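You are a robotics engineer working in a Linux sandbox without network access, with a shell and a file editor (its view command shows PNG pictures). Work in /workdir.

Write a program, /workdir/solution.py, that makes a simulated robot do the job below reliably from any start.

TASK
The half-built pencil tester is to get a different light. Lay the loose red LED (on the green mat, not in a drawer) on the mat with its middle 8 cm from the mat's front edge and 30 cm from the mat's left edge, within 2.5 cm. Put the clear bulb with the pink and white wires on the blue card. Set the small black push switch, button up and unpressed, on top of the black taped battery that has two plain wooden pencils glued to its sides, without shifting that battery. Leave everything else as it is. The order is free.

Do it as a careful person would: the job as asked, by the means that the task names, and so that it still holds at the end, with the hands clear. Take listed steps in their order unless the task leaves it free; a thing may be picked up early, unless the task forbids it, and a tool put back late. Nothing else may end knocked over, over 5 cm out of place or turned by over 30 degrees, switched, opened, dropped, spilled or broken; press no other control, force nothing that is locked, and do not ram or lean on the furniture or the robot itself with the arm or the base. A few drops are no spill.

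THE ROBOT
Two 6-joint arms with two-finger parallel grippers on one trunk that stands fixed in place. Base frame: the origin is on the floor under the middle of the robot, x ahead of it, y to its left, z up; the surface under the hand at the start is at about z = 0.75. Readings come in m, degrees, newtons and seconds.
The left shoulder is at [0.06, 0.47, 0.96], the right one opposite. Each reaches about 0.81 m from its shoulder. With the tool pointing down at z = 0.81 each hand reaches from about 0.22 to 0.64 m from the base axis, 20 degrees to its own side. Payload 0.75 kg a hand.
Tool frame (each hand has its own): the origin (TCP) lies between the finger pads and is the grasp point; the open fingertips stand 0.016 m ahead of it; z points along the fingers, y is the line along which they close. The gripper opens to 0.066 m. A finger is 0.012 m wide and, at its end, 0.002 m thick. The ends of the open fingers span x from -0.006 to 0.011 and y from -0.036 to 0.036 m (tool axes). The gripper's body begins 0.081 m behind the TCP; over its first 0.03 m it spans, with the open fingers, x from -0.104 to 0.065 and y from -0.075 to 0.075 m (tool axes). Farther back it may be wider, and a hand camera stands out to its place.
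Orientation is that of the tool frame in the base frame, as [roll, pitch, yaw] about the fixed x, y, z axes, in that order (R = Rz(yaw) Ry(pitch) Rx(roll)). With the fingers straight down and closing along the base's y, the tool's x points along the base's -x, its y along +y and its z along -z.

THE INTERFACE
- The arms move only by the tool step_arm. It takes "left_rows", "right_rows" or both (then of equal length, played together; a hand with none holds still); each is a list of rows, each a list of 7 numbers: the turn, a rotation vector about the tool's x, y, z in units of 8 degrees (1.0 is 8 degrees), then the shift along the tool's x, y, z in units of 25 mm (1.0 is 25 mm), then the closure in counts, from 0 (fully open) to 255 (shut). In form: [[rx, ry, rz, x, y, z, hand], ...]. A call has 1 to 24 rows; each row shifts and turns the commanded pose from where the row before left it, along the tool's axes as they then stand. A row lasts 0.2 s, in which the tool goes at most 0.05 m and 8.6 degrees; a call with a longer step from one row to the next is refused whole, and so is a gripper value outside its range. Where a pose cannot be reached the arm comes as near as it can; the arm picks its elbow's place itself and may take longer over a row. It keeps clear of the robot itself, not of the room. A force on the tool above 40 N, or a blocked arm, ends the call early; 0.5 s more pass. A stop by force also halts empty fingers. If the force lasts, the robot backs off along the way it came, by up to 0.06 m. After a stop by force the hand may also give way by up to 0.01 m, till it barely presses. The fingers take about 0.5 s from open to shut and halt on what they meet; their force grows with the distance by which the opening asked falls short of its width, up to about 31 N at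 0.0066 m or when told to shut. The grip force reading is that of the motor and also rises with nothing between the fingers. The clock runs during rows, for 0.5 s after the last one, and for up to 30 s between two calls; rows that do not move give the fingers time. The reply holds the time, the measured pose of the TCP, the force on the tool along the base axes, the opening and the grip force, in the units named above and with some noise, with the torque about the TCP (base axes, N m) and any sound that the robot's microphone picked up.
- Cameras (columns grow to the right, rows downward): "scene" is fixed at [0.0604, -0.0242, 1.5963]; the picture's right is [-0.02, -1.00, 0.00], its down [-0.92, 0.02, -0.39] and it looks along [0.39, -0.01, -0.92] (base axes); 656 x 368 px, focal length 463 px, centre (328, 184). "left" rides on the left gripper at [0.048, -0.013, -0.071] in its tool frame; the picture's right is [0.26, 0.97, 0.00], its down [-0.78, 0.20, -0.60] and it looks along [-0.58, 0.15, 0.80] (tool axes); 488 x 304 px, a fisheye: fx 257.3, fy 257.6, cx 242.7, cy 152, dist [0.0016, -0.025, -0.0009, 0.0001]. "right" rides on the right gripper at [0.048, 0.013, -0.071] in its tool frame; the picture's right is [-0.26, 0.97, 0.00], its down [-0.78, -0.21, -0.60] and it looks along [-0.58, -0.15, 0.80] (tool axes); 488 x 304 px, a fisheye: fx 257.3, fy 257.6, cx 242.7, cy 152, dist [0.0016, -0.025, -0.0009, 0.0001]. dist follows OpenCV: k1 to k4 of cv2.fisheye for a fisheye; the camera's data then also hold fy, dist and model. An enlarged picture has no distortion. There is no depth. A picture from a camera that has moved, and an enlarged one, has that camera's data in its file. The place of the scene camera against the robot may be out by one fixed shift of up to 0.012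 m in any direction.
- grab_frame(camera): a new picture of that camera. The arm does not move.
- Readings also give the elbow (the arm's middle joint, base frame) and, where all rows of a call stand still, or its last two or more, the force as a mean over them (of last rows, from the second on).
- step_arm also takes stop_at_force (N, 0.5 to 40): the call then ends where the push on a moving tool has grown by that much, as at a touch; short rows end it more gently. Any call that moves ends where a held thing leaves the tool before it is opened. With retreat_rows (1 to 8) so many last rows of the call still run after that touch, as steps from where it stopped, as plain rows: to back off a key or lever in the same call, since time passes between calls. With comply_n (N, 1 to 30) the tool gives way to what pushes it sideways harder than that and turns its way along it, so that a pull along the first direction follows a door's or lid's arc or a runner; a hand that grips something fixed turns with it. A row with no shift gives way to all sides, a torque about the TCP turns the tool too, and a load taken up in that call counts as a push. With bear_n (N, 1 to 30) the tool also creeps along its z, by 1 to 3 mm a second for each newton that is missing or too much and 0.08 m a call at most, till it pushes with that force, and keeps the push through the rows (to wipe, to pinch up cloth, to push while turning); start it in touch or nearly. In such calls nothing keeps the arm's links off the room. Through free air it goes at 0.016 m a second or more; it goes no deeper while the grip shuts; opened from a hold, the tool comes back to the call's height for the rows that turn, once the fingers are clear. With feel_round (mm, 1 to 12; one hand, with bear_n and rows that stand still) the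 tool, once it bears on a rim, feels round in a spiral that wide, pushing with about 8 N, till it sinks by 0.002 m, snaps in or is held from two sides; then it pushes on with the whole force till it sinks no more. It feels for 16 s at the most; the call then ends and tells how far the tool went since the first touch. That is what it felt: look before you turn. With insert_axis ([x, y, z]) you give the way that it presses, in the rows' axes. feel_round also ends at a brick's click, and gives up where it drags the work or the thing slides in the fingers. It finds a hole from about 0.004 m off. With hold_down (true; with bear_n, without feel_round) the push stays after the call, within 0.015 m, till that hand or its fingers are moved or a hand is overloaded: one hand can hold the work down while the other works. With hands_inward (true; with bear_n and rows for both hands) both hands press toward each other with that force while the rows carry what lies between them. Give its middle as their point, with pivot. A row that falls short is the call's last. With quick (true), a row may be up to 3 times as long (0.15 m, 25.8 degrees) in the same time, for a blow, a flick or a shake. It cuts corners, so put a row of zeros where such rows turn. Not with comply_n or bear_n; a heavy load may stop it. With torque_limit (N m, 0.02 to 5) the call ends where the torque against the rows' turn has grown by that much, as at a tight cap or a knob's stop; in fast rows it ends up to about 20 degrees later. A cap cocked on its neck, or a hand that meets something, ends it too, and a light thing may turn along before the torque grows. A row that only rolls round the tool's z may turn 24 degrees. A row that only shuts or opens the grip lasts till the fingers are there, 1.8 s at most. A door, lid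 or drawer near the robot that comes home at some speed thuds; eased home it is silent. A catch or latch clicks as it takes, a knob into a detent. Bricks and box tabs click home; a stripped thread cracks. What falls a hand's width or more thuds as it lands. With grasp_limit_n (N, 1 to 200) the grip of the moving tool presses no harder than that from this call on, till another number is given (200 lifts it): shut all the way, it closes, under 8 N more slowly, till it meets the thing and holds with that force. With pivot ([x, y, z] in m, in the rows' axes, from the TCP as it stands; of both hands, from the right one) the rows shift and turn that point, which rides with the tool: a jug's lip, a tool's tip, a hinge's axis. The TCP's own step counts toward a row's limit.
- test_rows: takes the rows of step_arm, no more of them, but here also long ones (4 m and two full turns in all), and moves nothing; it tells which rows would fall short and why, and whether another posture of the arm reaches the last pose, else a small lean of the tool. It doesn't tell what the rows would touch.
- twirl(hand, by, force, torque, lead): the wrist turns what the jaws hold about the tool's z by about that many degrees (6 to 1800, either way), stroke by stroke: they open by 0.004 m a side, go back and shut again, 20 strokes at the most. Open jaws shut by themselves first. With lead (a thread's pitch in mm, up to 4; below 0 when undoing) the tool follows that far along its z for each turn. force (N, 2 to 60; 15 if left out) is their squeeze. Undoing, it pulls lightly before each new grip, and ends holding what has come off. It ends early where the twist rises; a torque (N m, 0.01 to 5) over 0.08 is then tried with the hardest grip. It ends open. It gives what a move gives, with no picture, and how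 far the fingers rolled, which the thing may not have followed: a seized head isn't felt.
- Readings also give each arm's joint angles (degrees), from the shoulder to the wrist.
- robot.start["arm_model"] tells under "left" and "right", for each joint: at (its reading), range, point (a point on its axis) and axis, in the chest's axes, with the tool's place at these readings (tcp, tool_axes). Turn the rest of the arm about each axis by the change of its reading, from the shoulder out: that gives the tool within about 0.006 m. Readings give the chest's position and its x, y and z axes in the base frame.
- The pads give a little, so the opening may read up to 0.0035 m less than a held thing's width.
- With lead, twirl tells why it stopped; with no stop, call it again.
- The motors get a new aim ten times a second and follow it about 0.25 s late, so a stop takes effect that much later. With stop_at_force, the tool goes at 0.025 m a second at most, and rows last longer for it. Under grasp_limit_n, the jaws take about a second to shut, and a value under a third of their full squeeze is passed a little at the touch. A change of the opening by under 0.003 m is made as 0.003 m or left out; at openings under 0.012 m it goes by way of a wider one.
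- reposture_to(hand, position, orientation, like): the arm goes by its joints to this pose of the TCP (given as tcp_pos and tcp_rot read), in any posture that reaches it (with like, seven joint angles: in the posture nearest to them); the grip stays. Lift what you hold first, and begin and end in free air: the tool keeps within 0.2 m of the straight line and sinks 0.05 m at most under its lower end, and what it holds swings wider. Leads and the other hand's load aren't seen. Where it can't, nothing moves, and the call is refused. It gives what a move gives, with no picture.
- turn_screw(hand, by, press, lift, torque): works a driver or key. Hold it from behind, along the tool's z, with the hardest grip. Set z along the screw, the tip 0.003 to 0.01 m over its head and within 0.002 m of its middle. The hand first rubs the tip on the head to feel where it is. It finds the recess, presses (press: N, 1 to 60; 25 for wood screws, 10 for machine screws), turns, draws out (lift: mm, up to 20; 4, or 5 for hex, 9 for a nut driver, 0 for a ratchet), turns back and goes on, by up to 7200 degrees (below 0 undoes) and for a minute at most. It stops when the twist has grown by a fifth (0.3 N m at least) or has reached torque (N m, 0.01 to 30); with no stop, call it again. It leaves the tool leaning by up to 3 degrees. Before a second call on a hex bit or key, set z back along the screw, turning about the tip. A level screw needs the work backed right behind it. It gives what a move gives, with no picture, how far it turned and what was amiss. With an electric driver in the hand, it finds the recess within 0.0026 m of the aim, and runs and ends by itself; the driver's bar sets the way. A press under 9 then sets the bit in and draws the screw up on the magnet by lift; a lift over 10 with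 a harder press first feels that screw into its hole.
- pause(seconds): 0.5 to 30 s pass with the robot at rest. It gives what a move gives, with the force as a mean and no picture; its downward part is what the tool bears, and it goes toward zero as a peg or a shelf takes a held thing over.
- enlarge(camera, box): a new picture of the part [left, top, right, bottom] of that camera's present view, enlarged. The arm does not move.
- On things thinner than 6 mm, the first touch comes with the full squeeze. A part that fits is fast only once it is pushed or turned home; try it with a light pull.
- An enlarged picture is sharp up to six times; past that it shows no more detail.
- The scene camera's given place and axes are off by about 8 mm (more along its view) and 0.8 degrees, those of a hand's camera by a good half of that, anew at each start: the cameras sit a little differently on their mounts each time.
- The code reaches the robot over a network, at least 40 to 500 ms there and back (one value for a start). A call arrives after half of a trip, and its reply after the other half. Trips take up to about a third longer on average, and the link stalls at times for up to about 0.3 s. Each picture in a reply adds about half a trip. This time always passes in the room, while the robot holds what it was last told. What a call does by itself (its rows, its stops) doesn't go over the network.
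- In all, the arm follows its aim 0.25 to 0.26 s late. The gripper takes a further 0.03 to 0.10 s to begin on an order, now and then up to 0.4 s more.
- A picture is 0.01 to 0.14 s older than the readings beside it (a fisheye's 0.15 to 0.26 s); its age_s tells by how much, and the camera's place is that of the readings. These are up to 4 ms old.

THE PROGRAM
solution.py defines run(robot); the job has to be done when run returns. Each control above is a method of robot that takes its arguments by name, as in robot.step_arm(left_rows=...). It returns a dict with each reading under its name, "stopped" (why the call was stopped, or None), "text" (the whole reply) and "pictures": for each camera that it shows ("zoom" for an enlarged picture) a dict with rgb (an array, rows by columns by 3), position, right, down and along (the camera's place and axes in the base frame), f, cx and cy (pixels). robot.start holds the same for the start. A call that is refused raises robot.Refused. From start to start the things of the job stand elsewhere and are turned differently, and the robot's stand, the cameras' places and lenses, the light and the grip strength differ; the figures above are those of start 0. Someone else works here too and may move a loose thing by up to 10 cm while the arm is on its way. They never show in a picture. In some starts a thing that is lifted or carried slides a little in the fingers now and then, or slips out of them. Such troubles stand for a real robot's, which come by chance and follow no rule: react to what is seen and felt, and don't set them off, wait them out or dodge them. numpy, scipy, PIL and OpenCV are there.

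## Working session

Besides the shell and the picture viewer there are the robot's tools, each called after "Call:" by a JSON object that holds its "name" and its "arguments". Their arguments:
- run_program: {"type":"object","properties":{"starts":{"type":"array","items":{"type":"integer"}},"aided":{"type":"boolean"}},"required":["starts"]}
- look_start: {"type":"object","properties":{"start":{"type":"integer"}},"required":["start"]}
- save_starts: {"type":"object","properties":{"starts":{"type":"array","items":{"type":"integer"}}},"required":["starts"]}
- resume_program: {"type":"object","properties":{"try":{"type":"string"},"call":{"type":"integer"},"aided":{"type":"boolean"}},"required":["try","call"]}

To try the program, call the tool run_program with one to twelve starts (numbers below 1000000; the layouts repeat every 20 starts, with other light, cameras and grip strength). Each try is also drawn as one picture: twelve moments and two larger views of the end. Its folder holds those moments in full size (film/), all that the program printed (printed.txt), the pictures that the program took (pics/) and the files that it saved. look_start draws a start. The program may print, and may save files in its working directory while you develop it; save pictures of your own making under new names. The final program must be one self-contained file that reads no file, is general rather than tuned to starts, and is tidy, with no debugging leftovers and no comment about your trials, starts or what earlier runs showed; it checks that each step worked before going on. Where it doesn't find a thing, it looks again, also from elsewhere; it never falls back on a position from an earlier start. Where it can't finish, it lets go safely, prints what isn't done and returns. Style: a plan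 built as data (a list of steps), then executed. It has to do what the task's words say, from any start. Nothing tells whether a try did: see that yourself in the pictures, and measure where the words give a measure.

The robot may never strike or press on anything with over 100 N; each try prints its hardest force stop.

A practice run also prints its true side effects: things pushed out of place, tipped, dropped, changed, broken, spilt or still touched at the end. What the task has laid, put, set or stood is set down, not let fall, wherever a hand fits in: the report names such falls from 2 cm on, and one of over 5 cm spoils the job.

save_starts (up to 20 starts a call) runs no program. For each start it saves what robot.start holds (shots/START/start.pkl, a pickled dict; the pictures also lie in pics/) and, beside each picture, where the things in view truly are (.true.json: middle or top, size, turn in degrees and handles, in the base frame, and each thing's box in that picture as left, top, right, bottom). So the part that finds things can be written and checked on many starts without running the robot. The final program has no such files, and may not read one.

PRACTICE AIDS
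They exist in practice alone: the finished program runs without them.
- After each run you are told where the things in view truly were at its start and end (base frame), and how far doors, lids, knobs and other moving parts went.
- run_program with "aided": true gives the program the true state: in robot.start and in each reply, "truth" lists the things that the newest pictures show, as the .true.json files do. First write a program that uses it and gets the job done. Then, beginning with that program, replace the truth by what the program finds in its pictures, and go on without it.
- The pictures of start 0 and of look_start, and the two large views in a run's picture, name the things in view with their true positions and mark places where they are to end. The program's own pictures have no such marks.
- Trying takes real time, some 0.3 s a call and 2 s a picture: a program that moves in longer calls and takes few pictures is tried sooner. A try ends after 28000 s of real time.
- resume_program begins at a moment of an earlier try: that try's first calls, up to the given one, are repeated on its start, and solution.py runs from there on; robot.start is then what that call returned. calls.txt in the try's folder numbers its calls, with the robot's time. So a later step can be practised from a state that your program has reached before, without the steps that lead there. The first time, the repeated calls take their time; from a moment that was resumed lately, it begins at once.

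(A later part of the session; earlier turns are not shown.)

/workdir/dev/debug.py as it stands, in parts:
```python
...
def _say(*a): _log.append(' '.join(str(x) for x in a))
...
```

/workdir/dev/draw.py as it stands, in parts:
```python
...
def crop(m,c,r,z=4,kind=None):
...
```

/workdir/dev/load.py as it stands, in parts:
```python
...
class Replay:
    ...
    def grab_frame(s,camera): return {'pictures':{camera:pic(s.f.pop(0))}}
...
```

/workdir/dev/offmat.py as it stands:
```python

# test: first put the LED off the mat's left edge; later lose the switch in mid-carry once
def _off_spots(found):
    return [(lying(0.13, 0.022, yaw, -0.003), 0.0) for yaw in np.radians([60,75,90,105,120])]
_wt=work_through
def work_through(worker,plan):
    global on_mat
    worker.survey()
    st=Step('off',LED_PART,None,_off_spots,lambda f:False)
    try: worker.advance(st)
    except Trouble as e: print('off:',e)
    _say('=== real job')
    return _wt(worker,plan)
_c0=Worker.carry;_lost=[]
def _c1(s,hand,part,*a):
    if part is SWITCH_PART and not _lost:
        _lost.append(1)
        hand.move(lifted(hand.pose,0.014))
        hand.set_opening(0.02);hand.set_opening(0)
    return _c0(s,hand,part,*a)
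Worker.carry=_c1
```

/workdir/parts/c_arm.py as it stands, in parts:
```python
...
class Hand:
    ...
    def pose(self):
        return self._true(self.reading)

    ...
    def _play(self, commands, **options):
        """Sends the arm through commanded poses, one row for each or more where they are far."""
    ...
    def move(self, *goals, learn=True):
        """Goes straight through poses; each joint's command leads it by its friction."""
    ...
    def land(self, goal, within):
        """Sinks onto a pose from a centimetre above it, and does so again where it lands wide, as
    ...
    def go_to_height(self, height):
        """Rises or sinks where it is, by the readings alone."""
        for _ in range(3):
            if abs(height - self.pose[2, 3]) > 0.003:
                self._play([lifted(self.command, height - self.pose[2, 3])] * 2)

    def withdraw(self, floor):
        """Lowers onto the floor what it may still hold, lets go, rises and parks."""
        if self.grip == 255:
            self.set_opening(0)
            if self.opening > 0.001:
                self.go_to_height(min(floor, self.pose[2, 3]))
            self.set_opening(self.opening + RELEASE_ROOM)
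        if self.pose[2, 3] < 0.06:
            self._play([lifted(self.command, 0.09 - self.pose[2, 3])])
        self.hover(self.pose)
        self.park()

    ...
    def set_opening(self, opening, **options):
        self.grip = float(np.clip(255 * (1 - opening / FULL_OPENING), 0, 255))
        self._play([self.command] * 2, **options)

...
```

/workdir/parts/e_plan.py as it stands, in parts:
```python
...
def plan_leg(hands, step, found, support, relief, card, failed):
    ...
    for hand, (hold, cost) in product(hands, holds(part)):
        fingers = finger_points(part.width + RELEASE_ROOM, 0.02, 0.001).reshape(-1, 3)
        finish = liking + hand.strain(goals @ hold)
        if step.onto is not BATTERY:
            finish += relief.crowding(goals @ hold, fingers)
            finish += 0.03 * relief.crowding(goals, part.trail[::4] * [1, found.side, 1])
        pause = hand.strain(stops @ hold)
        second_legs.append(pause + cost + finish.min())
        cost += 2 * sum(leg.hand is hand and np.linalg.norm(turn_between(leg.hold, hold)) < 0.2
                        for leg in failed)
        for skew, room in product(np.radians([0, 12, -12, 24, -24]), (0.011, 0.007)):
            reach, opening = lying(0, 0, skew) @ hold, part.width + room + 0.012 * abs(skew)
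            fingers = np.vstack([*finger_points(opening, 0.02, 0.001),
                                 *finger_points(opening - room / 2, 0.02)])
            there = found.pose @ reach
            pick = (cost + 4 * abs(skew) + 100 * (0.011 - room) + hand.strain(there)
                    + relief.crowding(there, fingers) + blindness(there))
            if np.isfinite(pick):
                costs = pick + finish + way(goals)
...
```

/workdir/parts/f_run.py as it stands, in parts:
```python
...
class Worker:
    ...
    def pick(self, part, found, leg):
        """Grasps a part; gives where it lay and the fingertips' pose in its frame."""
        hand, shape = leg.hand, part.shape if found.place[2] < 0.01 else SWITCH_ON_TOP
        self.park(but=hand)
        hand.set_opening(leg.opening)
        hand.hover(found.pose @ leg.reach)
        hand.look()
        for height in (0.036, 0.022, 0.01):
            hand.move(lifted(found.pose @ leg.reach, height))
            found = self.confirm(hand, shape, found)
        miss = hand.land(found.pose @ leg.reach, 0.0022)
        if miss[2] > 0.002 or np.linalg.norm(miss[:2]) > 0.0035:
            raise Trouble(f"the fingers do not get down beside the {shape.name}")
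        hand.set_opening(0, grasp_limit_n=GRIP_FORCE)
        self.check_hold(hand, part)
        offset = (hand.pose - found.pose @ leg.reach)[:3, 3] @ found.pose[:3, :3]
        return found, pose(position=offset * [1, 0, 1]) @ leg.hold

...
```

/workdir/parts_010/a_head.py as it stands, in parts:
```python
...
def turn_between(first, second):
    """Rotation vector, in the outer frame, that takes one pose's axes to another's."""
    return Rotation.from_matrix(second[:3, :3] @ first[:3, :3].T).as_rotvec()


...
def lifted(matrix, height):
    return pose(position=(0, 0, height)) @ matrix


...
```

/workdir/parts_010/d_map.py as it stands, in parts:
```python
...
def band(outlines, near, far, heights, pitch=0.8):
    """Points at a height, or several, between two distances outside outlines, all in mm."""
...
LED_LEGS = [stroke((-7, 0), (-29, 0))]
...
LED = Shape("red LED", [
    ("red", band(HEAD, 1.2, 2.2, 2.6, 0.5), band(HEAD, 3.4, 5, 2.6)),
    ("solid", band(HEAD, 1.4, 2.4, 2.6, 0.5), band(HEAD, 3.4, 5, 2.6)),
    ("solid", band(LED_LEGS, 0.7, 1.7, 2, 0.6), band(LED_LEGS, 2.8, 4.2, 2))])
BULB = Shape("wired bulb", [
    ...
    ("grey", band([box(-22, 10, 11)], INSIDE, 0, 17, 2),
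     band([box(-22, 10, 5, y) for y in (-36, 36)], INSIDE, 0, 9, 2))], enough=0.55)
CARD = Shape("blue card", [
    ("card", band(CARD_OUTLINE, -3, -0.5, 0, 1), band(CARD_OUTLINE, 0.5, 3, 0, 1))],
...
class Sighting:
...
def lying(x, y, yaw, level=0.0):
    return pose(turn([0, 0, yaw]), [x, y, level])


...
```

```bash
cd /workdir; python3 - <<'E'
def sub(f,a,b):
    s=open(f).read(); assert s.count(a)==1,(f,a,s.count(a)); open(f,'w').write(s.replace(a,b))
sub('parts/d_map.py','band(LED_LEGS, 2.8, 4.2, 2))])','band(LED_LEGS, 2.8, 4.2, 2))], enough=0.6)')
sub('parts/d_map.py','INSIDE, 0, 9, 2))], enough=0.55)\nCARD','INSIDE, 0, 9, 2))], enough=0.44)\nCARD')
sub('parts/e_plan.py','''        cost += 2 * sum(leg.hand is hand and np.linalg.norm(turn_between(leg.hold, hold)) < 0.2
                        for leg in failed)
''','''        cost += 0.4 * sum(leg.hand is hand and np.linalg.norm(turn_between(leg.hold, hold)) < 0.2
                          for leg in failed) ** 3
''')
sub('parts/f_run.py','hand.land(found.pose @ leg.reach, 0.0022)','hand.land(found.pose @ leg.reach, 0.0027)')
sub('parts/c_arm.py','''        """Rises or sinks where it is, by the readings alone."""
        for _ in range(3):
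            if abs(height - self.pose[2, 3]) > 0.003:
                self._play([lifted(self.command, height - self.pose[2, 3])] * 2)
''','''        """Rises or sinks where it is; as best it can, should that be out of easy reach."""
        try:
            self.move(lifted(self.pose, height - self.pose[2, 3]), learn=False)
        except Trouble:
            self._play([lifted(self.command, height - self.pose[2, 3])] * 2)
''')
sub('parts/c_arm.py','''            if self.opening > 0.001:
                self.go_to_height(min(floor, self.pose[2, 3]))
            self.set_opening(self.opening + RELEASE_ROOM)
        if self.pose[2, 3] < 0.06:
            self._play([lifted(self.command, 0.09 - self.pose[2, 3])])
''','''            if self.opening > 0.001 and self.pose[2, 3] > floor + 0.004:
                self.go_to_height(floor + 0.002)
            self.set_opening(self.opening + RELEASE_ROOM)
        if self.pose[2, 3] < 0.06:
            self.go_to_height(0.08)
''')
s=open('dev/offmat.py').read()
s=s.replace("[60,75,90,105,120]","[-75,-90,-105]").replace("lying(0.13, 0.022,","lying(0.13, 0.012,")
s=s.replace("    _say('=== real job')","    worker.sightings[LED]=Sighting(lying(0.1,-0.06,0));_say('=== real job')")
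s=s.replace("_wt=work_through","""_pl2=plan_leg
def plan_leg(hands,step,found,*a):
    global holds
    if step.words!='off': return _pl2(hands,step,found,*a)
    h0=holds;holds=lambda p:[(h,c) for h,c in h0(p) if h[0,0]<0]
    try: return _pl2(hands,step,found,*a)
    finally: holds=h0
_wt=work_through""")
open('dev/offmat.py','w').write(s)
E
cat parts/*.py dev/debug.py dev/offmat.py > solution.py; python3 -c "import solution"
```

```text
(no output)
```

Call:
{"name": "run_program", "arguments": {"starts": [18,19]}}

```text
start 18: the program ran to its end; ended at 280 s after 244 calls; force stops 0; side effects: none; picture: runs/017_start18/film.png
truly, at the start (base frame, m): push switch middle [0.534, -0.107, 0.756], turned -109.0 degrees; taped battery middle [0.477, 0.023, 0.762], turned -81.0 degrees; release card middle [0.37, -0.19, 0.753], turned -90.0 degrees; led middle [0.341, 0.061, 0.756], turned -90.0 degrees; craft mat top [0.424, -0.045, 0.753], turned -90.0 degrees; pencil middle [0.423, -0.29, 0.756], turned -2.0 degrees; pencil middle [0.428, -0.32, 0.756], turned 2.0 degrees; wire middle [0.488, -0.174, 0.754]; brass wool tin middle [0.47, -0.376, 0.766], turned -90.0 degrees; craft mat middle [0.499, -0.045, 0.751], turned -90.0 degrees; glued pencil middle [0.464, 0.003, 0.762], turned 9.0 degrees; glued pencil middle [0.46, 0.038, 0.762], turned 9.0 degrees; wire middle [0.469, 0.025, 0.772]; battery clip middle [0.503, 0.027, 0.762], turned -81.0 degrees; wire middle [0.517, 0.109, 0.756]; soldering iron stand middle [0.465, -0.54, 0.773], turned -90.0 degrees
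truly, at the end (base frame, m): push switch middle [0.486, 0.02, 0.774], turned -161.0 degrees; taped battery middle [0.476, 0.022, 0.762], turned -81.0 degrees; release card middle [0.37, -0.19, 0.753], turned -90.0 degrees; led middle [0.354, -0.045, 0.756], turned -90.0 degrees; craft mat top [0.424, -0.045, 0.753], turned -90.0 degrees; soldering iron middle [0.464, -0.556, 0.784], turned -90.0 degrees; beech block middle [0.453, 0.561, 0.754], turned -103.0 degrees; soldering iron stand middle [0.465, -0.54, 0.773], turned -90.0 degrees; acrylic bar middle [0.487, 0.544, 0.752], turned -88.0 degrees; brass wool tin middle [0.47, -0.376, 0.766], turned -90.0 degrees; pencil middle [0.428, -0.32, 0.756], turned 2.0 degrees; glass test dish middle [0.495, 0.67, 0.765], turned -90.0 degrees; steel bar middle [0.521, 0.568, 0.752], turned -96.0 degrees; pencil middle [0.423, -0.29, 0.756], turned -2.0 degrees; copper strip middle [0.555, 0.55, 0.751], turned -81.0 degrees; water beaker middle [0.49, 0.775, 0.796], turned -90.0 degrees
truly, parts that move: push switch button slides from 0 (shut) to 2 (open) mm: -0 at the start, -0 to -0 on the way, -0 at the end; shavings drawer slides from 0 (shut) to 48 (open) mm: -0 at the start, -0 to -0 on the way, -0 at the end; tester button slides from 0 (shut) to 2 (open) mm: -0 at the start, -0 to -0 on the way, -0 at the end
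off: the left camera does not make out the mat's grid
Trying to set the push switch on the battery: the push switch is no longer where it was.
Trying to set the push switch on the battery: the push switch is not between the fingers.

start 19: the program ran to its end; ended at 1260 s after 1005 calls; force stops 0; side effects: none; picture: runs/017_start19/film.png
truly, at the start (base frame, m): push switch middle [0.484, -0.107, 0.756], turned -109.0 degrees; taped battery middle [0.427, 0.023, 0.762], turned -81.0 degrees; release card middle [0.32, -0.19, 0.753], turned -90.0 degrees; led middle [0.298, 0.078, 0.756], turned -90.0 degrees; craft mat top [0.374, -0.045, 0.753], turned -90.0 degrees; pencil middle [0.373, -0.29, 0.756], turned -2.0 degrees; pencil middle [0.378, -0.32, 0.756], turned 2.0 degrees; brass wool tin middle [0.42, -0.376, 0.766], turned -90.0 degrees; wire middle [0.419, 0.025, 0.772]; glued pencil middle [0.41, 0.038, 0.762], turned 9.0 degrees; glued pencil middle [0.414, 0.003, 0.762], turned 9.0 degrees; battery clip middle [0.453, 0.027, 0.762], turned -81.0 degrees; wire middle [0.467, 0.109, 0.756]; wire middle [0.452, -0.027, 0.754]; wire middle [0.453, -0.038, 0.755]; craft mat middle [0.449, -0.045, 0.751], turned -90.0 degrees
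truly, at the end (base frame, m): push switch middle [0.439, 0.021, 0.774], turned -160.0 degrees; taped battery middle [0.427, 0.023, 0.762], turned -81.0 degrees; release card middle [0.32, -0.19, 0.753], turned -90.0 degrees; craft mat top [0.374, -0.045, 0.753], turned -90.0 degrees; soldering iron middle [0.414, -0.556, 0.784], turned -90.0 degrees; beech block middle [0.403, 0.561, 0.754], turned -103.0 degrees; soldering iron stand middle [0.415, -0.54, 0.773], turned -90.0 degrees; acrylic bar middle [0.437, 0.544, 0.752], turned -88.0 degrees; steel bar middle [0.471, 0.568, 0.752], turned -96.0 degrees; glass test dish middle [0.445, 0.67, 0.765], turned -90.0 degrees; brass wool tin middle [0.42, -0.376, 0.766], turned -90.0 degrees; pencil middle [0.378, -0.32, 0.756], turned 2.0 degrees; copper strip middle [0.505, 0.55, 0.751], turned -81.0 degrees; water beaker middle [0.44, 0.775, 0.796], turned -90.0 degrees; pencil middle [0.373, -0.29, 0.756], turned -2.0 degrees; finished pencil tester middle [0.441, 0.331, 0.762], turned -15.0 degrees
truly, parts that move: shavings drawer slides from 0 (shut) to 48 (open) mm: -0 at the start, -0 to -0 on the way, -0 at the end; tester button slides from 0 (shut) to 2 (open) mm: -0 at the start, -0 to -0 on the way, -0 at the end; push switch button slides from 0 (shut) to 2 (open) mm: -0 at the start, -0 to -0 on the way, -0 at the end; glue gun trigger slides from 0 (shut) to 10 (open) mm: -0 at the start, -0 to -0 on the way, -0 at the end
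off: the left arm was stopped: stopped in row 10 (left hand): the held thing left the tool; the commanded pose is now the measured one
Trying to lay the red LED on its place on the mat: the red LED is not to be seen.
Trying to set the push switch on the battery: the push switch is no longer where it was.
Trying to lay the red LED on its place on the mat: the red LED is not to be seen.
Trying to set the push switch on the battery: the push switch is not between the fingers.
Trying to lay the red LED on its place on the mat: the red LED is not to be seen.
Trying to lay the red LED on its place on the mat: the red LED is not to be seen.
Trying to lay the red LED on its place on the mat: the red LED is not to be seen.
Not done: lay the red LED on its place on the mat.
```

```bash
cd /workdir; sed -n 1,50p runs/017_start19/log.txt | cut -c1-170; python3 - <<'E'
from PIL import Image
a=Image.open('runs/017_start19/survey1.jpg');print(a.size);a.save('v/a.png')
E
```

```text
open 0.044 -> 0.0439
mount [ 45.2 -13.6 -91.7]
  look [  6.8 -18.2   2.5] [-0.4  1.7  2.9]
open 0.044 -> 0.0439
mount [ 49.9  10.9 -83.3]
  look [  9.6 -17.1  -0.2] [-1.1 -3.1  6.3]
survey 0
  find red LED [  74.6 -190.     0. ] -89 sc 0.81 1
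  find blue card [  96.4 -445.3    0. ] 90 sc 0.97 1
  find battery [ 202.8 -232.2    0. ] 9 sc 0.95 1
PLAN red LED left lean 0 skew 0 open 16 spot [130.  12.  -3.] -90 None
open 0.0162 -> 0.0161
  look [1.9 1.8 0.1] [0.1 0.6 0.3]
36s move l 1 to [  74.6 -189.8   36. ] 91 miss [ 0.4  0.6 -0.1] 0.2deg op 16.1
  track 0 red LED [  74.6 -190.6    0. ] -90 sc 0.82 d [ 0.  -0.7  0. ] -1
38s move l 1 to [  74.6 -190.4   22. ] 90 miss [-1.1  0.3 -0.4] 0.2deg op 16.1
  track 1 red LED [  74.6 -190.8    0. ] -90 sc 0.82 d [ 0.  -0.2  0. ] 0
40s move l 1 to [  74.6 -190.6   10. ] 90 miss [-0.9 -0.4 -0.9] 0.3deg op 16.1
  track 2 red LED [  74.6 -190.7    0. ] -90 sc 0.80 d [0.  0.1 0. ] 0
42s move l 1 to [  74.6 -190.5    0. ] 90 miss [ 0.2 -1.3  0.6] 0.3deg op 16.1
LAND [ 0.1 -1.2  0.3]
open 0 -> 0.0044
46s move l 1 to [  74.7 -192.9   12. ] 90 miss [0.7 0.1 0.4] 0.2deg op 4.4
50s move l 12 to [ 143.3 -102.4   15. ] 90 miss [-0.9  1.4 -0.6] 0.5deg op 4.2
!! move Stopped('the left arm was stopped: stopped in row 10 (left hand): the held thing left the tool; the commanded pose is now the measured one')
open 0 -> 0.0
open 0.007 -> 0.006
58s move l 1 to [134.1  -5.6  80. ] 90 miss [ 2.5 -3.   7. ] 1.4deg op 6.0
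!! advance Stopped('the left arm was stopped: stopped in row 10 (left hand): the held thing left the tool; the commanded pose is now the measured one')
=== real job
survey 1
  find wired bulb [ 258.8 -320.8    0. ] -79 sc 0.68 1
  find blue card [  96.4 -445.3    0. ] 90 sc 0.97 1
  find red LED none
open 0.066 -> 0.066
  look [-1.9  0.1 -1. ] [-0.  -0.3 -1. ]
open 0.066 -> 0.066
open 0.066 -> 0.066
  look [ 1.6 -2.6  0.6] [-0.5  0.4  0.4]
open 0.066 -> 0.066
open 0.066 -> 0.066
  look [ 0.7 -2.1  0.4] [-0.5  0.5  0.3]
open 0.066 -> 0.066
open 0.066 -> 0.066
  look [-2.1  5.2 -1.2] [ 2.4 -0.8  0.1]
open 0.066 -> 0.066
  look [ 3.  -0.4  1.5] [ 1.  -0.  -0.5]
open 0.066 -> 0.066
  look [ 2.5 -2.   0.5] [-0.4  0.2  0.3]
open 0.066 -> 0.066
(1117, 800)
```

View /workdir/v/a.png

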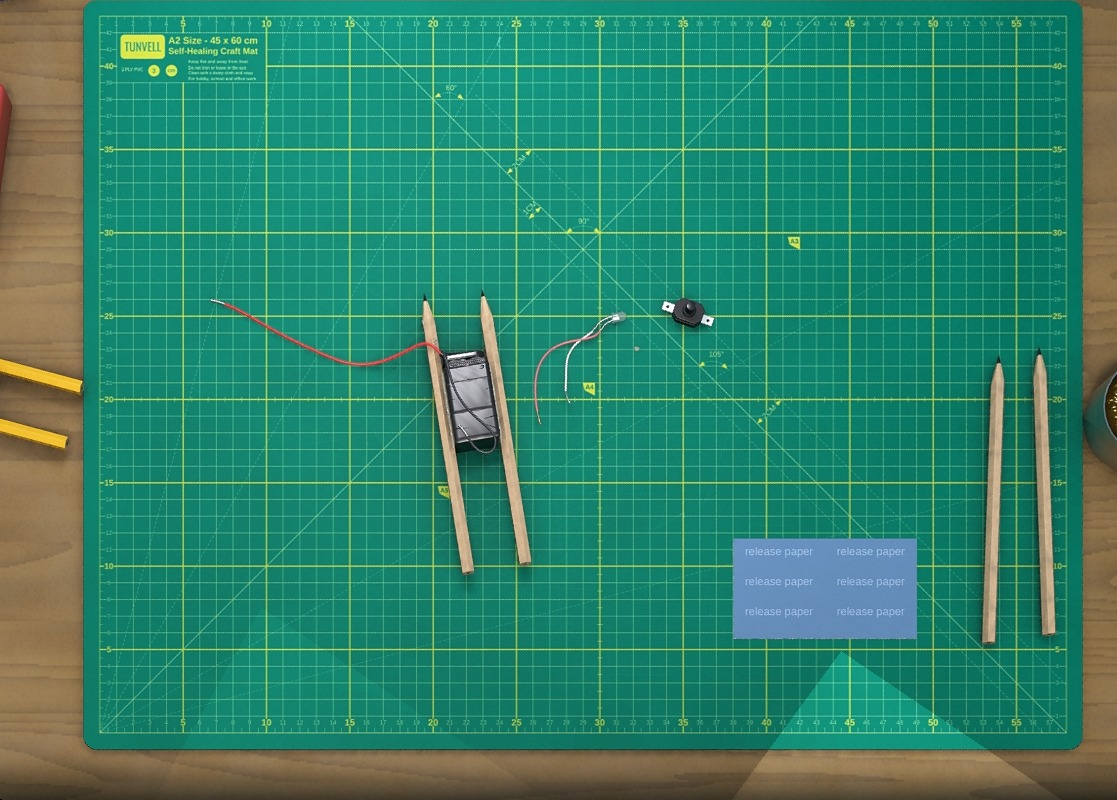

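```bash
cd /workdir; awk '$2>44 && $2<64' runs/017_start19/calls.txt; ls runs/017_start19/film; cp solution.py /tmp/keep.py; cat > solution.py <<'E'
def run(robot):
    s=robot.start
    print(s['text'][:900])
    print([t for t in s.get('truth',[]) if 'led' in str(t)][:2])
    for c in ('left','scene'):
        r=robot.grab_frame(camera=c)
        print([t for t in r.get('truth',[]) if t['name']=='led'][:2])
E
```

```text
52 44.5 s step_arm
53 46.3 s step_arm
54 46.4 s grab_frame
55 50.4 s step_arm
56 50.5 s grab_frame
57 53.6 s step_arm
58 54.7 s step_arm
59 55.9 s step_arm
60 58.5 s step_arm
61 59.4 s reposture_to
62 61.4 s reposture_to
63 61.5 s enlarge
64 61.7 s enlarge
65 61.9 s enlarge
66 62.0 s enlarge
67 62.2 s enlarge
68 62.4 s enlarge
69 62.5 s enlarge
70 62.7 s enlarge
71 62.8 s enlarge
72 63.0 s enlarge
73 63.2 s enlarge
74 63.3 s enlarge
00_0s.png
01_36s.png
02_79s.png
03_145s.png
04_207s.png
05_308s.png
06_429s.png
07_594s.png
08_781s.png
09_968s.png
10_1134s.png
11_1260s.png
```

Call:
{"name": "resume_program", "arguments": {"try": "017_start19", "call": 57, "aided": true}}

```text
start 19: the program ran to its end; ended at 54 s after 2 calls; force stops 0; side effects: none; picture: runs/018_start19/film.png
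truly, at the start (base frame, m): push switch middle [0.484, -0.107, 0.756], turned -109.0 degrees; taped battery middle [0.427, 0.023, 0.762], turned -81.0 degrees; release card middle [0.32, -0.19, 0.753], turned -90.0 degrees; led middle [0.298, 0.078, 0.756], turned -90.0 degrees; craft mat top [0.374, -0.045, 0.753], turned -90.0 degrees; pencil middle [0.373, -0.29, 0.756], turned -2.0 degrees; pencil middle [0.378, -0.32, 0.756], turned 2.0 degrees; brass wool tin middle [0.42, -0.376, 0.766], turned -90.0 degrees; wire middle [0.419, 0.025, 0.772]; glued pencil middle [0.41, 0.038, 0.762], turned 9.0 degrees; glued pencil middle [0.414, 0.003, 0.762], turned 9.0 degrees; battery clip middle [0.453, 0.027, 0.762], turned -81.0 degrees; wire middle [0.467, 0.109, 0.756]; wire middle [0.452, -0.027, 0.754]; wire middle [0.453, -0.038, 0.755]; craft mat middle [0.449, -0.045, 0.751], turned -90.0 degrees
truly, at the end (base frame, m): push switch middle [0.484, -0.107, 0.756], turned -109.0 degrees; taped battery middle [0.427, 0.023, 0.762], turned -81.0 degrees; release card middle [0.32, -0.19, 0.753], turned -90.0 degrees; craft mat top [0.374, -0.045, 0.753], turned -90.0 degrees; tester button middle [0.439, 0.326, 0.777], slid to -0.0 (shut 0.0, open 0.002); finished pencil tester middle [0.441, 0.331, 0.762], turned -15.0 degrees; wire middle [0.467, 0.109, 0.756]; glued pencil middle [0.41, 0.038, 0.762], turned 9.0 degrees; wire middle [0.419, 0.025, 0.772]; battery meter middle [0.57, 0.335, 0.762], turned -98.0 degrees; battery clip middle [0.453, 0.027, 0.762], turned -81.0 degrees; soldering iron middle [0.414, -0.556, 0.784], turned -90.0 degrees; glued pencil middle [0.414, 0.003, 0.762], turned 9.0 degrees; soldering iron stand middle [0.415,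 -0.54, 0.773], turned -90.0 degrees; wire middle [0.452, -0.027, 0.754]; brass wool tin middle [0.42, -0.376, 0.766], turned -90.0 degrees
truly, parts that move: tester button slides from 0 (shut) to 2 (open) mm: -0 at the start, -0 to -0 on the way, -0 at the end
time_s: 53.6
left_tcp_pos: [0.356, 0.2424, 0.7822]
left_tcp_rot: [178.0, -0.9, 87.0]
left_ft_force: [-3.2, 4.5, 0.6]
left_moment: [-0.24, -0.21, 0.03]
left_opening: 0.0
left_grip_force: 19.6
left_joint angles: [38.6, 23.8, 0.0, 115.9, -3.0, 39.3, -52.2]
left_elbow: [0.1971, 0.361, 1.2111]
right_tcp_pos: [0.2724, -0.5196, 0.9716]
right_tcp_rot: [179.8, -1.1, 179.9]
right_ft_force: [-5.3, 0.7, -3.0]
right_moment: [0.01, -0.3, 0.01]
right_opening: 0.0439
right_grip_force: 0.1
right_joint angles: [-13.1, -23.5, 0.0, 130.4, -0.1, 74.2, -13.0]
right_elbow: [-0.0031, -0.4549, 1.2591]
left joints allow a turn about the tool's z of: [120.0, -220.0]
chest position: [0.0, -0.0001, 0.9601]
chest axes: [[1.0, 0.0, 0.0], [0.0, 1.0, 0.0], [0.0, 0.0, 1.0]]
stopped in row 10 (left hand): the held thing left the tool; the commanded pose is now the measured one
[{'name': 'led', 'centre': [0.359, 0.605, 0.753], 'size': [0.036, 0.005, 0.006], 'yaw': -90.0, 'tilt': 90, 'foot_top_z': [0.75, 0.756]}]
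[]
[]
```

```bash
cd /workdir; ls runs/017_start19/pics | grep left.png | head -14 | tr '\n' ' '; python3 - <<'E'
from PIL import Image
import glob
f=sorted(glob.glob('runs/017_start19/pics/*_left.png'))
f=[x for x in f if 45<int(x.split('/')[-1][:3])<70]
print(f)
W=Image.new('RGB',(500*len(f),700))
for i,x in enumerate(f): W.paste(Image.open(x).crop((200,20,300,160)).resize((500,700),Image.BICUBIC),(i*500,0))
W.save('v/a.png')
E
```

```text
000_left.png 017_left.png 019_left.png 044_left.png 047_left.png 050_left.png 053_left.png 057_left.png 060_left.png 063_left.png 094_left.png 1009_left.png 1022_left.png 1034_left.png ['runs/017_start19/pics/047_left.png', 'runs/017_start19/pics/050_left.png', 'runs/017_start19/pics/053_left.png', 'runs/017_start19/pics/057_left.png', 'runs/017_start19/pics/060_left.png', 'runs/017_start19/pics/063_left.png']
```

```bash
cd /workdir; python3 - <<'E'
from PIL import Image
f=[f'runs/017_start19/pics/{n}_left.png' for n in ('057','060','063')]
W=Image.new('RGB',(500*len(f),700))
for i,x in enumerate(f): W.paste(Image.open(x).crop((200,20,300,160)).resize((500,700),Image.BICUBIC),(i*500,0))
W.save('v/a.png')
E
```

```text
(no output)
```

View /workdir/v/a.png

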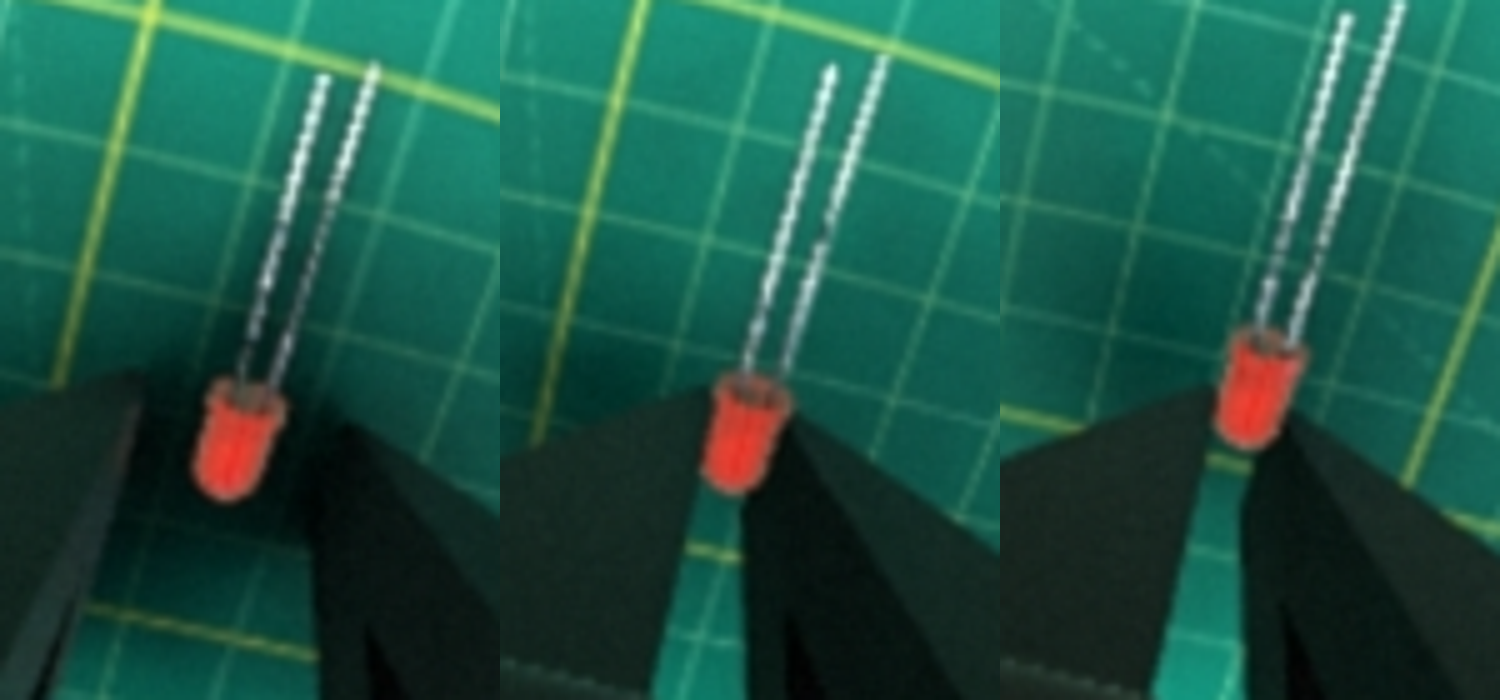

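```bash
cd /workdir; awk '$2>40 && $2<47' runs/017_start19/calls.txt; cat > dev/slip_exp.py <<'E'
import numpy as np, cv2
from scipy.spatial.transform import Rotation
FORCE=14
def run(robot):
    def show(tag,r):
        g=robot.grab_frame(camera='left');im=g['pictures']['left']['rgb'].astype(float)
        red=(im[...,0]>1.8*im[...,1])&(im[...,0]>120);red[:, :215]=False;red[:,285:]=False;red[150:]=False
        ys,xs=np.nonzero(red)
        t=[t for t in g.get('truth',[]) if t['name']=='led']
        rel=None
        if t:
            R=Rotation.from_euler('xyz',r['left_tcp_rot'],degrees=True).as_matrix()
            rel=((np.array(t[0]['centre'])-r['left_tcp_pos'])@R*1000).round(0),t[0].get('tilt'),t[0]['centre']
        print(tag,r['time_s'],'op',r['left_opening'],'gf',r['left_grip_force'],'z',r['left_tcp_pos'][2],'blob',(round(xs.mean(),1),round(ys.mean(),1),len(xs)) if len(xs) else None,rel,r['stopped'])
        return r['stopped']
    show('shut',robot.step_arm(left_rows=[[0,0,0,0,0,0,255]]*2,grasp_limit_n=FORCE))
    show('lift',robot.step_arm(left_rows=[[0,0,0,0,0,-0.35,255]]*3))
    for i in range(4): show('rest',robot.pause(seconds=2))
    for i in range(14):
        s=1 if i%6<3 else -1
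        if show('move',robot.step_arm(left_rows=[[0,0,0,0.4*s,0,0,255]]*4)): break
E
cp dev/slip_exp.py solution.py
```

```text
48 40.1 s grab_frame
49 40.3 s enlarge
50 42.1 s step_arm
51 42.2 s grab_frame
52 44.5 s step_arm
53 46.3 s step_arm
54 46.4 s grab_frame
```

Call:
{"name": "resume_program", "arguments": {"try": "017_start19", "call": 51, "aided": true}}

```text
start 19: the program ran to its end; ended at 65 s after 22 calls; force stops 0; side effects: led was let fall 3 cm into its place; picture: runs/019_start19/film.png
truly, at the start (base frame, m): push switch middle [0.484, -0.107, 0.756], turned -109.0 degrees; taped battery middle [0.427, 0.023, 0.762], turned -81.0 degrees; release card middle [0.32, -0.19, 0.753], turned -90.0 degrees; led middle [0.298, 0.078, 0.756], turned -90.0 degrees; craft mat top [0.374, -0.045, 0.753], turned -90.0 degrees; pencil middle [0.373, -0.29, 0.756], turned -2.0 degrees; pencil middle [0.378, -0.32, 0.756], turned 2.0 degrees; brass wool tin middle [0.42, -0.376, 0.766], turned -90.0 degrees; wire middle [0.419, 0.025, 0.772]; glued pencil middle [0.41, 0.038, 0.762], turned 9.0 degrees; glued pencil middle [0.414, 0.003, 0.762], turned 9.0 degrees; battery clip middle [0.453, 0.027, 0.762], turned -81.0 degrees; wire middle [0.467, 0.109, 0.756]; wire middle [0.452, -0.027, 0.754]; wire middle [0.453, -0.038, 0.755]; craft mat middle [0.449, -0.045, 0.751], turned -90.0 degrees
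truly, at the end (base frame, m): push switch middle [0.484, -0.107, 0.756], turned -109.0 degrees; taped battery middle [0.427, 0.023, 0.762], turned -81.0 degrees; release card middle [0.32, -0.19, 0.753], turned -90.0 degrees; craft mat top [0.374, -0.045, 0.753], turned -90.0 degrees; glued pencil middle [0.41, 0.038, 0.762], turned 9.0 degrees; wire middle [0.419, 0.025, 0.772]; glued pencil middle [0.414, 0.003, 0.762], turned 9.0 degrees; wire middle [0.467, 0.109, 0.756]; battery clip middle [0.453, 0.027, 0.762], turned -81.0 degrees; wire middle [0.452, -0.027, 0.754]; wire middle [0.453, -0.038, 0.755]; craft mat middle [0.449, -0.045, 0.751], turned -90.0 degrees; soldering iron middle [0.414, -0.556, 0.784], turned -90.0 degrees; soldering iron stand middle [0.415, -0.54, 0.773], turned -90.0 degrees; finished pencil tester middle [0.441, 0.331, 0.762], turned -15.0 degrees; brass wool tin middle [0.42, -0.376, 0.766], turned -90.0 degrees
shut 44.3 op 0.0044 gf 15.9 z 0.7671 blob (np.float64(247.2), np.float64(109.0), 202) (array([23., -0., 11.]), 2, [0.299, 0.078, 0.756]) None
lift 45.7 op 0.0044 gf 15.1 z 0.775 blob (np.float64(247.3), np.float64(108.9), 202) (array([23.,  0., 11.]), 3, [0.296, 0.084, 0.765]) None
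rest 48.5 op 0.0044 gf 15.1 z 0.7757 blob (np.float64(247.3), np.float64(108.8), 202) (array([23., -0., 10.]), 3, [0.296, 0.084, 0.766]) None
rest 51.2 op 0.0044 gf 15.0 z 0.7765 blob (np.float64(247.3), np.float64(108.8), 204) (array([23., -1., 11.]), 3, [0.296, 0.084, 0.766]) None
rest 54.0 op 0.0044 gf 14.7 z 0.7774 blob (np.float64(247.2), np.float64(108.9), 194) (array([23., -0., 11.]), 3, [0.296, 0.083, 0.767]) None
rest 56.7 op 0.0044 gf 15.6 z 0.7779 blob (np.float64(247.3), np.float64(108.9), 196) (array([23., -1., 10.]), 3, [0.296, 0.083, 0.768]) None
move 58.3 op 0.0044 gf 15.3 z 0.7782 blob (np.float64(247.3), np.float64(108.7), 194) (array([23., -1., 11.]), 3, [0.297, 0.121, 0.768]) None
move 59.8 op 0.0042 gf 15.3 z 0.7801 blob (np.float64(250.1), np.float64(99.5), 203) (array([28., -1., 12.]), 2, [0.299, 0.164, 0.769]) None
move 61.4 op 0.0042 gf 14.7 z 0.7824 blob (np.float64(250.1), np.float64(99.4), 201) (array([27., -1., 12.]), 2, [0.301, 0.204, 0.771]) None
move 63.0 op 0.0042 gf 15.1 z 0.7937 blob (np.float64(250.0), np.float64(99.5), 200) (array([27., -1., 11.]), 1, [0.303, 0.164, 0.782]) None
move 65.2 op 0.0 gf 19.9 z 0.794 blob None None stopped in row 4 (left hand): the held thing left the tool; the commanded pose is now the measured one
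```

```bash
cd /workdir; sed -i 's/^FORCE=14/FORCE=3/; s/for i in range(4): show(.rest.*$/pass/' dev/slip_exp.py; cat >> dev/slip_exp.py <<'E'
    r=robot.pause(seconds=1);print([t for t in r.get('truth',[]) if t['name']=='led'])
    for c in ('left','right','scene'): print([t for t in robot.grab_frame(camera=c).get('truth',[]) if t['name']=='led'])
E
cp dev/slip_exp.py solution.py
```

```text
(no output)
```

Call:
{"name": "resume_program", "arguments": {"try": "017_start19", "call": 51, "aided": true}}

```text
start 19: the program ran to its end; ended at 69 s after 36 calls; force stops 0; side effects: test led is still touched; picture: runs/020_start19/film.png
truly, at the start (base frame, m): push switch middle [0.484, -0.107, 0.756], turned -109.0 degrees; taped battery middle [0.427, 0.023, 0.762], turned -81.0 degrees; release card middle [0.32, -0.19, 0.753], turned -90.0 degrees; led middle [0.298, 0.078, 0.756], turned -90.0 degrees; craft mat top [0.374, -0.045, 0.753], turned -90.0 degrees; pencil middle [0.373, -0.29, 0.756], turned -2.0 degrees; pencil middle [0.378, -0.32, 0.756], turned 2.0 degrees; brass wool tin middle [0.42, -0.376, 0.766], turned -90.0 degrees; wire middle [0.419, 0.025, 0.772]; glued pencil middle [0.41, 0.038, 0.762], turned 9.0 degrees; glued pencil middle [0.414, 0.003, 0.762], turned 9.0 degrees; battery clip middle [0.453, 0.027, 0.762], turned -81.0 degrees; wire middle [0.467, 0.109, 0.756]; wire middle [0.452, -0.027, 0.754]; wire middle [0.453, -0.038, 0.755]; craft mat middle [0.449, -0.045, 0.751], turned -90.0 degrees
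truly, at the end (base frame, m): push switch middle [0.484, -0.107, 0.756], turned -109.0 degrees; taped battery middle [0.427, 0.023, 0.762], turned -81.0 degrees; release card middle [0.32, -0.19, 0.753], turned -90.0 degrees; led middle [0.298, 0.163, 0.769], turned -89.0 degrees; craft mat top [0.374, -0.045, 0.753], turned -90.0 degrees; glued pencil middle [0.41, 0.038, 0.762], turned 9.0 degrees; wire middle [0.419, 0.025, 0.772]; wire middle [0.467, 0.109, 0.756]; glued pencil middle [0.414, 0.003, 0.762], turned 9.0 degrees; battery clip middle [0.453, 0.027, 0.762], turned -81.0 degrees; wire middle [0.452, -0.027, 0.754]; wire middle [0.453, -0.038, 0.755]; finished pencil tester middle [0.441, 0.331, 0.762], turned -15.0 degrees; craft mat middle [0.449, -0.045, 0.751], turned -90.0 degrees; soldering iron middle [0.414, -0.556, 0.784], turned -90.0 degrees; soldering iron stand middle [0.415, -0.54, 0.773], turned -90.0 degrees
8 op 0.0049 gf 2.4 z 0.7785 blob (np.float64(247.3), np.float64(108.6), 198) (array([23., -0., 11.]), 3, [0.297, 0.121, 0.768]) None
move 48.3 op 0.0049 gf 2.3 z 0.7801 blob (np.float64(247.4), np.float64(108.7), 192) (array([23., -1., 12.]), 3, [0.299, 0.16, 0.769]) None
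move 49.9 op 0.0049 gf 2.3 z 0.7813 blob (np.float64(247.9), np.float64(107.3), 191) (array([24., -1., 12.]), 3, [0.301, 0.201, 0.77]) None
move 51.5 op 0.0049 gf 2.1 z 0.794 blob (np.float64(247.9), np.float64(107.3), 189) (array([23., -1., 12.]), 2, [0.303, 0.16, 0.782]) None
move 53.0 op 0.0049 gf 1.7 z 0.7939 blob (np.float64(247.9), np.float64(107.2), 190) (array([23., -1., 11.]), 2, [0.301, 0.121, 0.783]) None
move 54.6 op 0.0049 gf 2.1 z 0.794 blob (np.float64(247.9), np.float64(107.1), 191) (array([23., -0., 11.]), 2, [0.3, 0.081, 0.783]) None
move 56.2 op 0.0049 gf 2.1 z 0.778 blob (np.float64(248.0), np.float64(107.1), 193) (array([24., -0., 11.]), 3, [0.297, 0.122, 0.768]) None
move 57.7 op 0.0049 gf 2.1 z 0.7808 blob (np.float64(248.0), np.float64(107.1), 191) (array([24., -1., 11.]), 3, [0.299, 0.16, 0.77]) None
move 59.3 op 0.0049 gf 2.3 z 0.7816 blob (np.float64(248.5), np.float64(105.0), 197) (array([25., -1., 12.]), 3, [0.301, 0.201, 0.77]) None
move 60.9 op 0.0049 gf 2.1 z 0.7942 blob (np.float64(248.5), np.float64(104.9), 191) (array([24., -0., 12.]), 1, [0.303, 0.162, 0.782]) None
move 62.4 op 0.0049 gf 2.0 z 0.7938 blob (np.float64(248.5), np.float64(105.0), 194) (array([25., -1., 11.]), 1, [0.301, 0.122, 0.783]) None
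move 64.0 op 0.0049 gf 2.3 z 0.7936 blob (np.float64(248.6), np.float64(104.9), 199) (array([24., -0., 11.]), 2, [0.3, 0.082, 0.783]) None
move 65.6 op 0.0049 gf 2.3 z 0.778 blob (np.float64(249.4), np.float64(102.4), 199) (array([26., -1., 12.]), 3, [0.297, 0.124, 0.767]) None
move 67.1 op 0.0049 gf 2.7 z 0.7804 blob (np.float64(249.1), np.float64(102.4), 194) (array([26., -1., 12.]), 3, [0.299, 0.163, 0.769]) None
[{'name': 'led', 'centre': [0.298, 0.163, 0.769], 'size': [0.036, 0.005, 0.006], 'yaw': -89.0, 'tilt': 3, 'foot_top_z': [0.766, 0.773]}]
[{'name': 'led', 'centre': [0.298, 0.163, 0.769], 'size': [0.036, 0.005, 0.006], 'yaw': -89.0, 'tilt': 3, 'foot_top_z': [0.766, 0.773]}]
[{'name': 'led', 'centre': [0.298, 0.163, 0.769], 'size': [0.036, 0.005, 0.006], 'yaw': -89.0, 'tilt': 3, 'foot_top_z': [0.766, 0.773]}]
[{'name': 'led', 'centre': [0.298, 0.163, 0.769], 'size': [0.036, 0.005, 0.006], 'yaw': -89.0, 'tilt': 3, 'foot_top_z': [0.766, 0.773]}]
```

```bash
cd /workdir; cat > dev/t20.py <<'E'
# in-hand slides of the LED in past runs: red blob between the fingertips in consecutive hand pictures
import glob,sys,json,os,numpy as np
from PIL import Image
for run in sorted(sum((glob.glob(p) for p in sys.argv[1:]),[])):
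    out=[];cur=[]
    fs=sorted(glob.glob(run+'/pics/*_left.png')+glob.glob(run+'/pics/*_right.png'),key=lambda f:int(os.path.basename(f).split('_')[0]))
    for f in fs:
        im=np.array(Image.open(f).convert('RGB')).astype(float)[60:160,190:300]
        red=(im[...,0]>2.2*im[...,1])&(im[...,0]>110)
        ys,xs=np.nonzero(red)
        if len(xs)>120: cur.append((round(xs.mean(),1),round(ys.mean(),1)))
        elif cur: out.append(cur);cur=[]
    if cur: out.append(cur)
    print(run[5:],[[float(round(y-c[-1][1],1)) for x,y in c] for c in out if len(c)>2])
E
python3 dev/t20.py 'runs/00[5-9]*' 'runs/01[0237]*'
```

```text
005_start10 []
005_start15 []
005_start17 []
005_start3 []
005_start4 []
005_start6 []
005_start8 []
005_start9 []
006_start4 [[0.3, -0.3, -0.3, -0.4, 0.0, 0.0]]
007_start20 [[-19.1, -6.9, 0.5, -0.1, 0.0, 0.0, -0.1, 0.0, 0.1, 0.0]]
007_start21 [[-12.0, -0.3, -0.1, 0.2, 0.0, -0.1, 0.0, 0.0]]
007_start22 [[-6.9, 1.6, 1.6, 1.6, 1.6, 1.2, -0.2, -0.5, -0.6, -0.3, -0.3, 0.0]]
007_start23 [[4.8, 13.4, 15.0, 15.0, 14.7, 0.1, -0.2, 0.1, 0.0]]
007_start25 [[10.7, 28.0, 34.7, 34.3, 34.1, 25.9, 25.7, 25.8, 25.9, 0.0]]
007_start27 [[-16.6, -6.1, 0.9, 0.7, 0.6, 0.8, 0.1, 0.1, 0.0]]
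008_start26 []
008_start31 [[0.2, 0.0, 0.1, 0.0]]
008_start32 [[-8.5, -0.4, -0.1, -0.2, -0.3, -0.2, 0.0]]
008_start35 [[-9.7, -0.4, 0.1, 0.0, 0.1, -0.1, 0.0]]
008_start43 [[-28.9, -14.9, 1.0, 0.3, 0.4, 0.1, -0.7, -0.3, 0.0]]
008_start45 [[-0.9, 4.3, 0.6, 1.5, 0.0], [-12.4, 0.7, 0.2, 0.1, 0.0, 0.0, 0.5, 0.0, 0.0, -0.1, -0.1, 0.0]]
009_start21 [[-14.5, 0.5, -0.2, 0.0, -0.1, -0.4, -0.1, 0.0], [-0.5, -0.1, 0.0]]
009_start26 [[1.1, 0.7, 0.1, -0.1, 0.0]]
009_start35 [[-0.9, -1.0, -0.9, -0.2, 0.0]]
009_start43 [[-28.4, -13.2, 1.6, 0.9, 0.9, 0.7, 0.0, 0.2, 0.0]]
009_start45 [[-11.7, 0.0, 0.6, 0.2, 0.2, 0.1, 0.1, 0.0]]
010_start26 [[0.9, 0.3, -0.4, -0.7, 0.0]]
010_start40 [[6.6, 6.2, 1.4, 0.7, 0.0]]
010_start47 [[-11.2, 1.7, 0.3, 0.2, 0.3, 0.5, 0.3, 0.0]]
010_start49 [[-14.3, -6.2, 3.1, 1.6, 0.0, 0.0, 0.0, 0.0]]
010_start50 [[1.3, 11.2, 9.4, 9.5, -0.2, -0.1, 0.0]]
010_start52 [[8.1, 21.9, 27.1, 29.9, 29.9, 29.8, 29.9, 29.8, 0.0]]
010_start53 [[1.4, 0.8, 0.4, 0.3, 0.0]]
010_start54 [[-12.5, -0.5, 0.0], [0.0, -0.1, 0.0]]
012_start11 [[-24.8, -13.0, -0.8, -0.3, -0.3, -0.5, -0.5, 0.0]]
012_start21 [[-8.4, -0.1, 0.0, 0.2, 0.0, -0.1, 0.0, 0.0]]
012_start49 [[-21.6, -9.3, 0.2, 1.0, 0.0, 0.0, -0.1, 0.1, 0.0]]
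012_start50 [[0.7, 9.8, 9.9, 9.9, -0.1, 0.0, 0.0]]
013_start16 []
017_start18 [[-23.8, -12.4, -0.8, -0.1, 0.0, -0.2, -0.4, -0.3, -0.3, -0.5, -0.1, -0.1, -0.2, -0.2, 0.0], [-27.1, -2.3, 1.6, -0.1, -0.2, -0.1, -0.2, 0.0]]
017_start19 [[2.2, 10.6, 9.2, 0.0]]
```

```bash
cd /workdir; cat > dev/t21.py <<'E'
import glob,sys,os,numpy as np
from PIL import Image
rows=[]
for run in sys.argv[1:]:
    fs=sorted(glob.glob(run+'/pics/*_left.png')+glob.glob(run+'/pics/*_right.png'),key=lambda f:int(os.path.basename(f).split('_')[0]))
    row=[]
    for f in fs:
        I=Image.open(f).convert('RGB');im=np.array(I).astype(float)[40:160,190:300]
        red=(im[...,0]>2.2*im[...,1])&(im[...,0]>110)
        if red.sum()>100: row.append(I.crop((210,10,290,150)).resize((160,280),Image.BICUBIC))
    rows.append(row[-11:])
W=Image.new('RGB',(160*11,280*len(rows)))
for j,r in enumerate(rows):
    for i,x in enumerate(r): W.paste(x,(160*i,280*j))
W.save('v/a.png')
E
python3 dev/t21.py runs/007_start25 runs/010_start52 runs/007_start23 runs/012_start50
```

```text
(no output)
```

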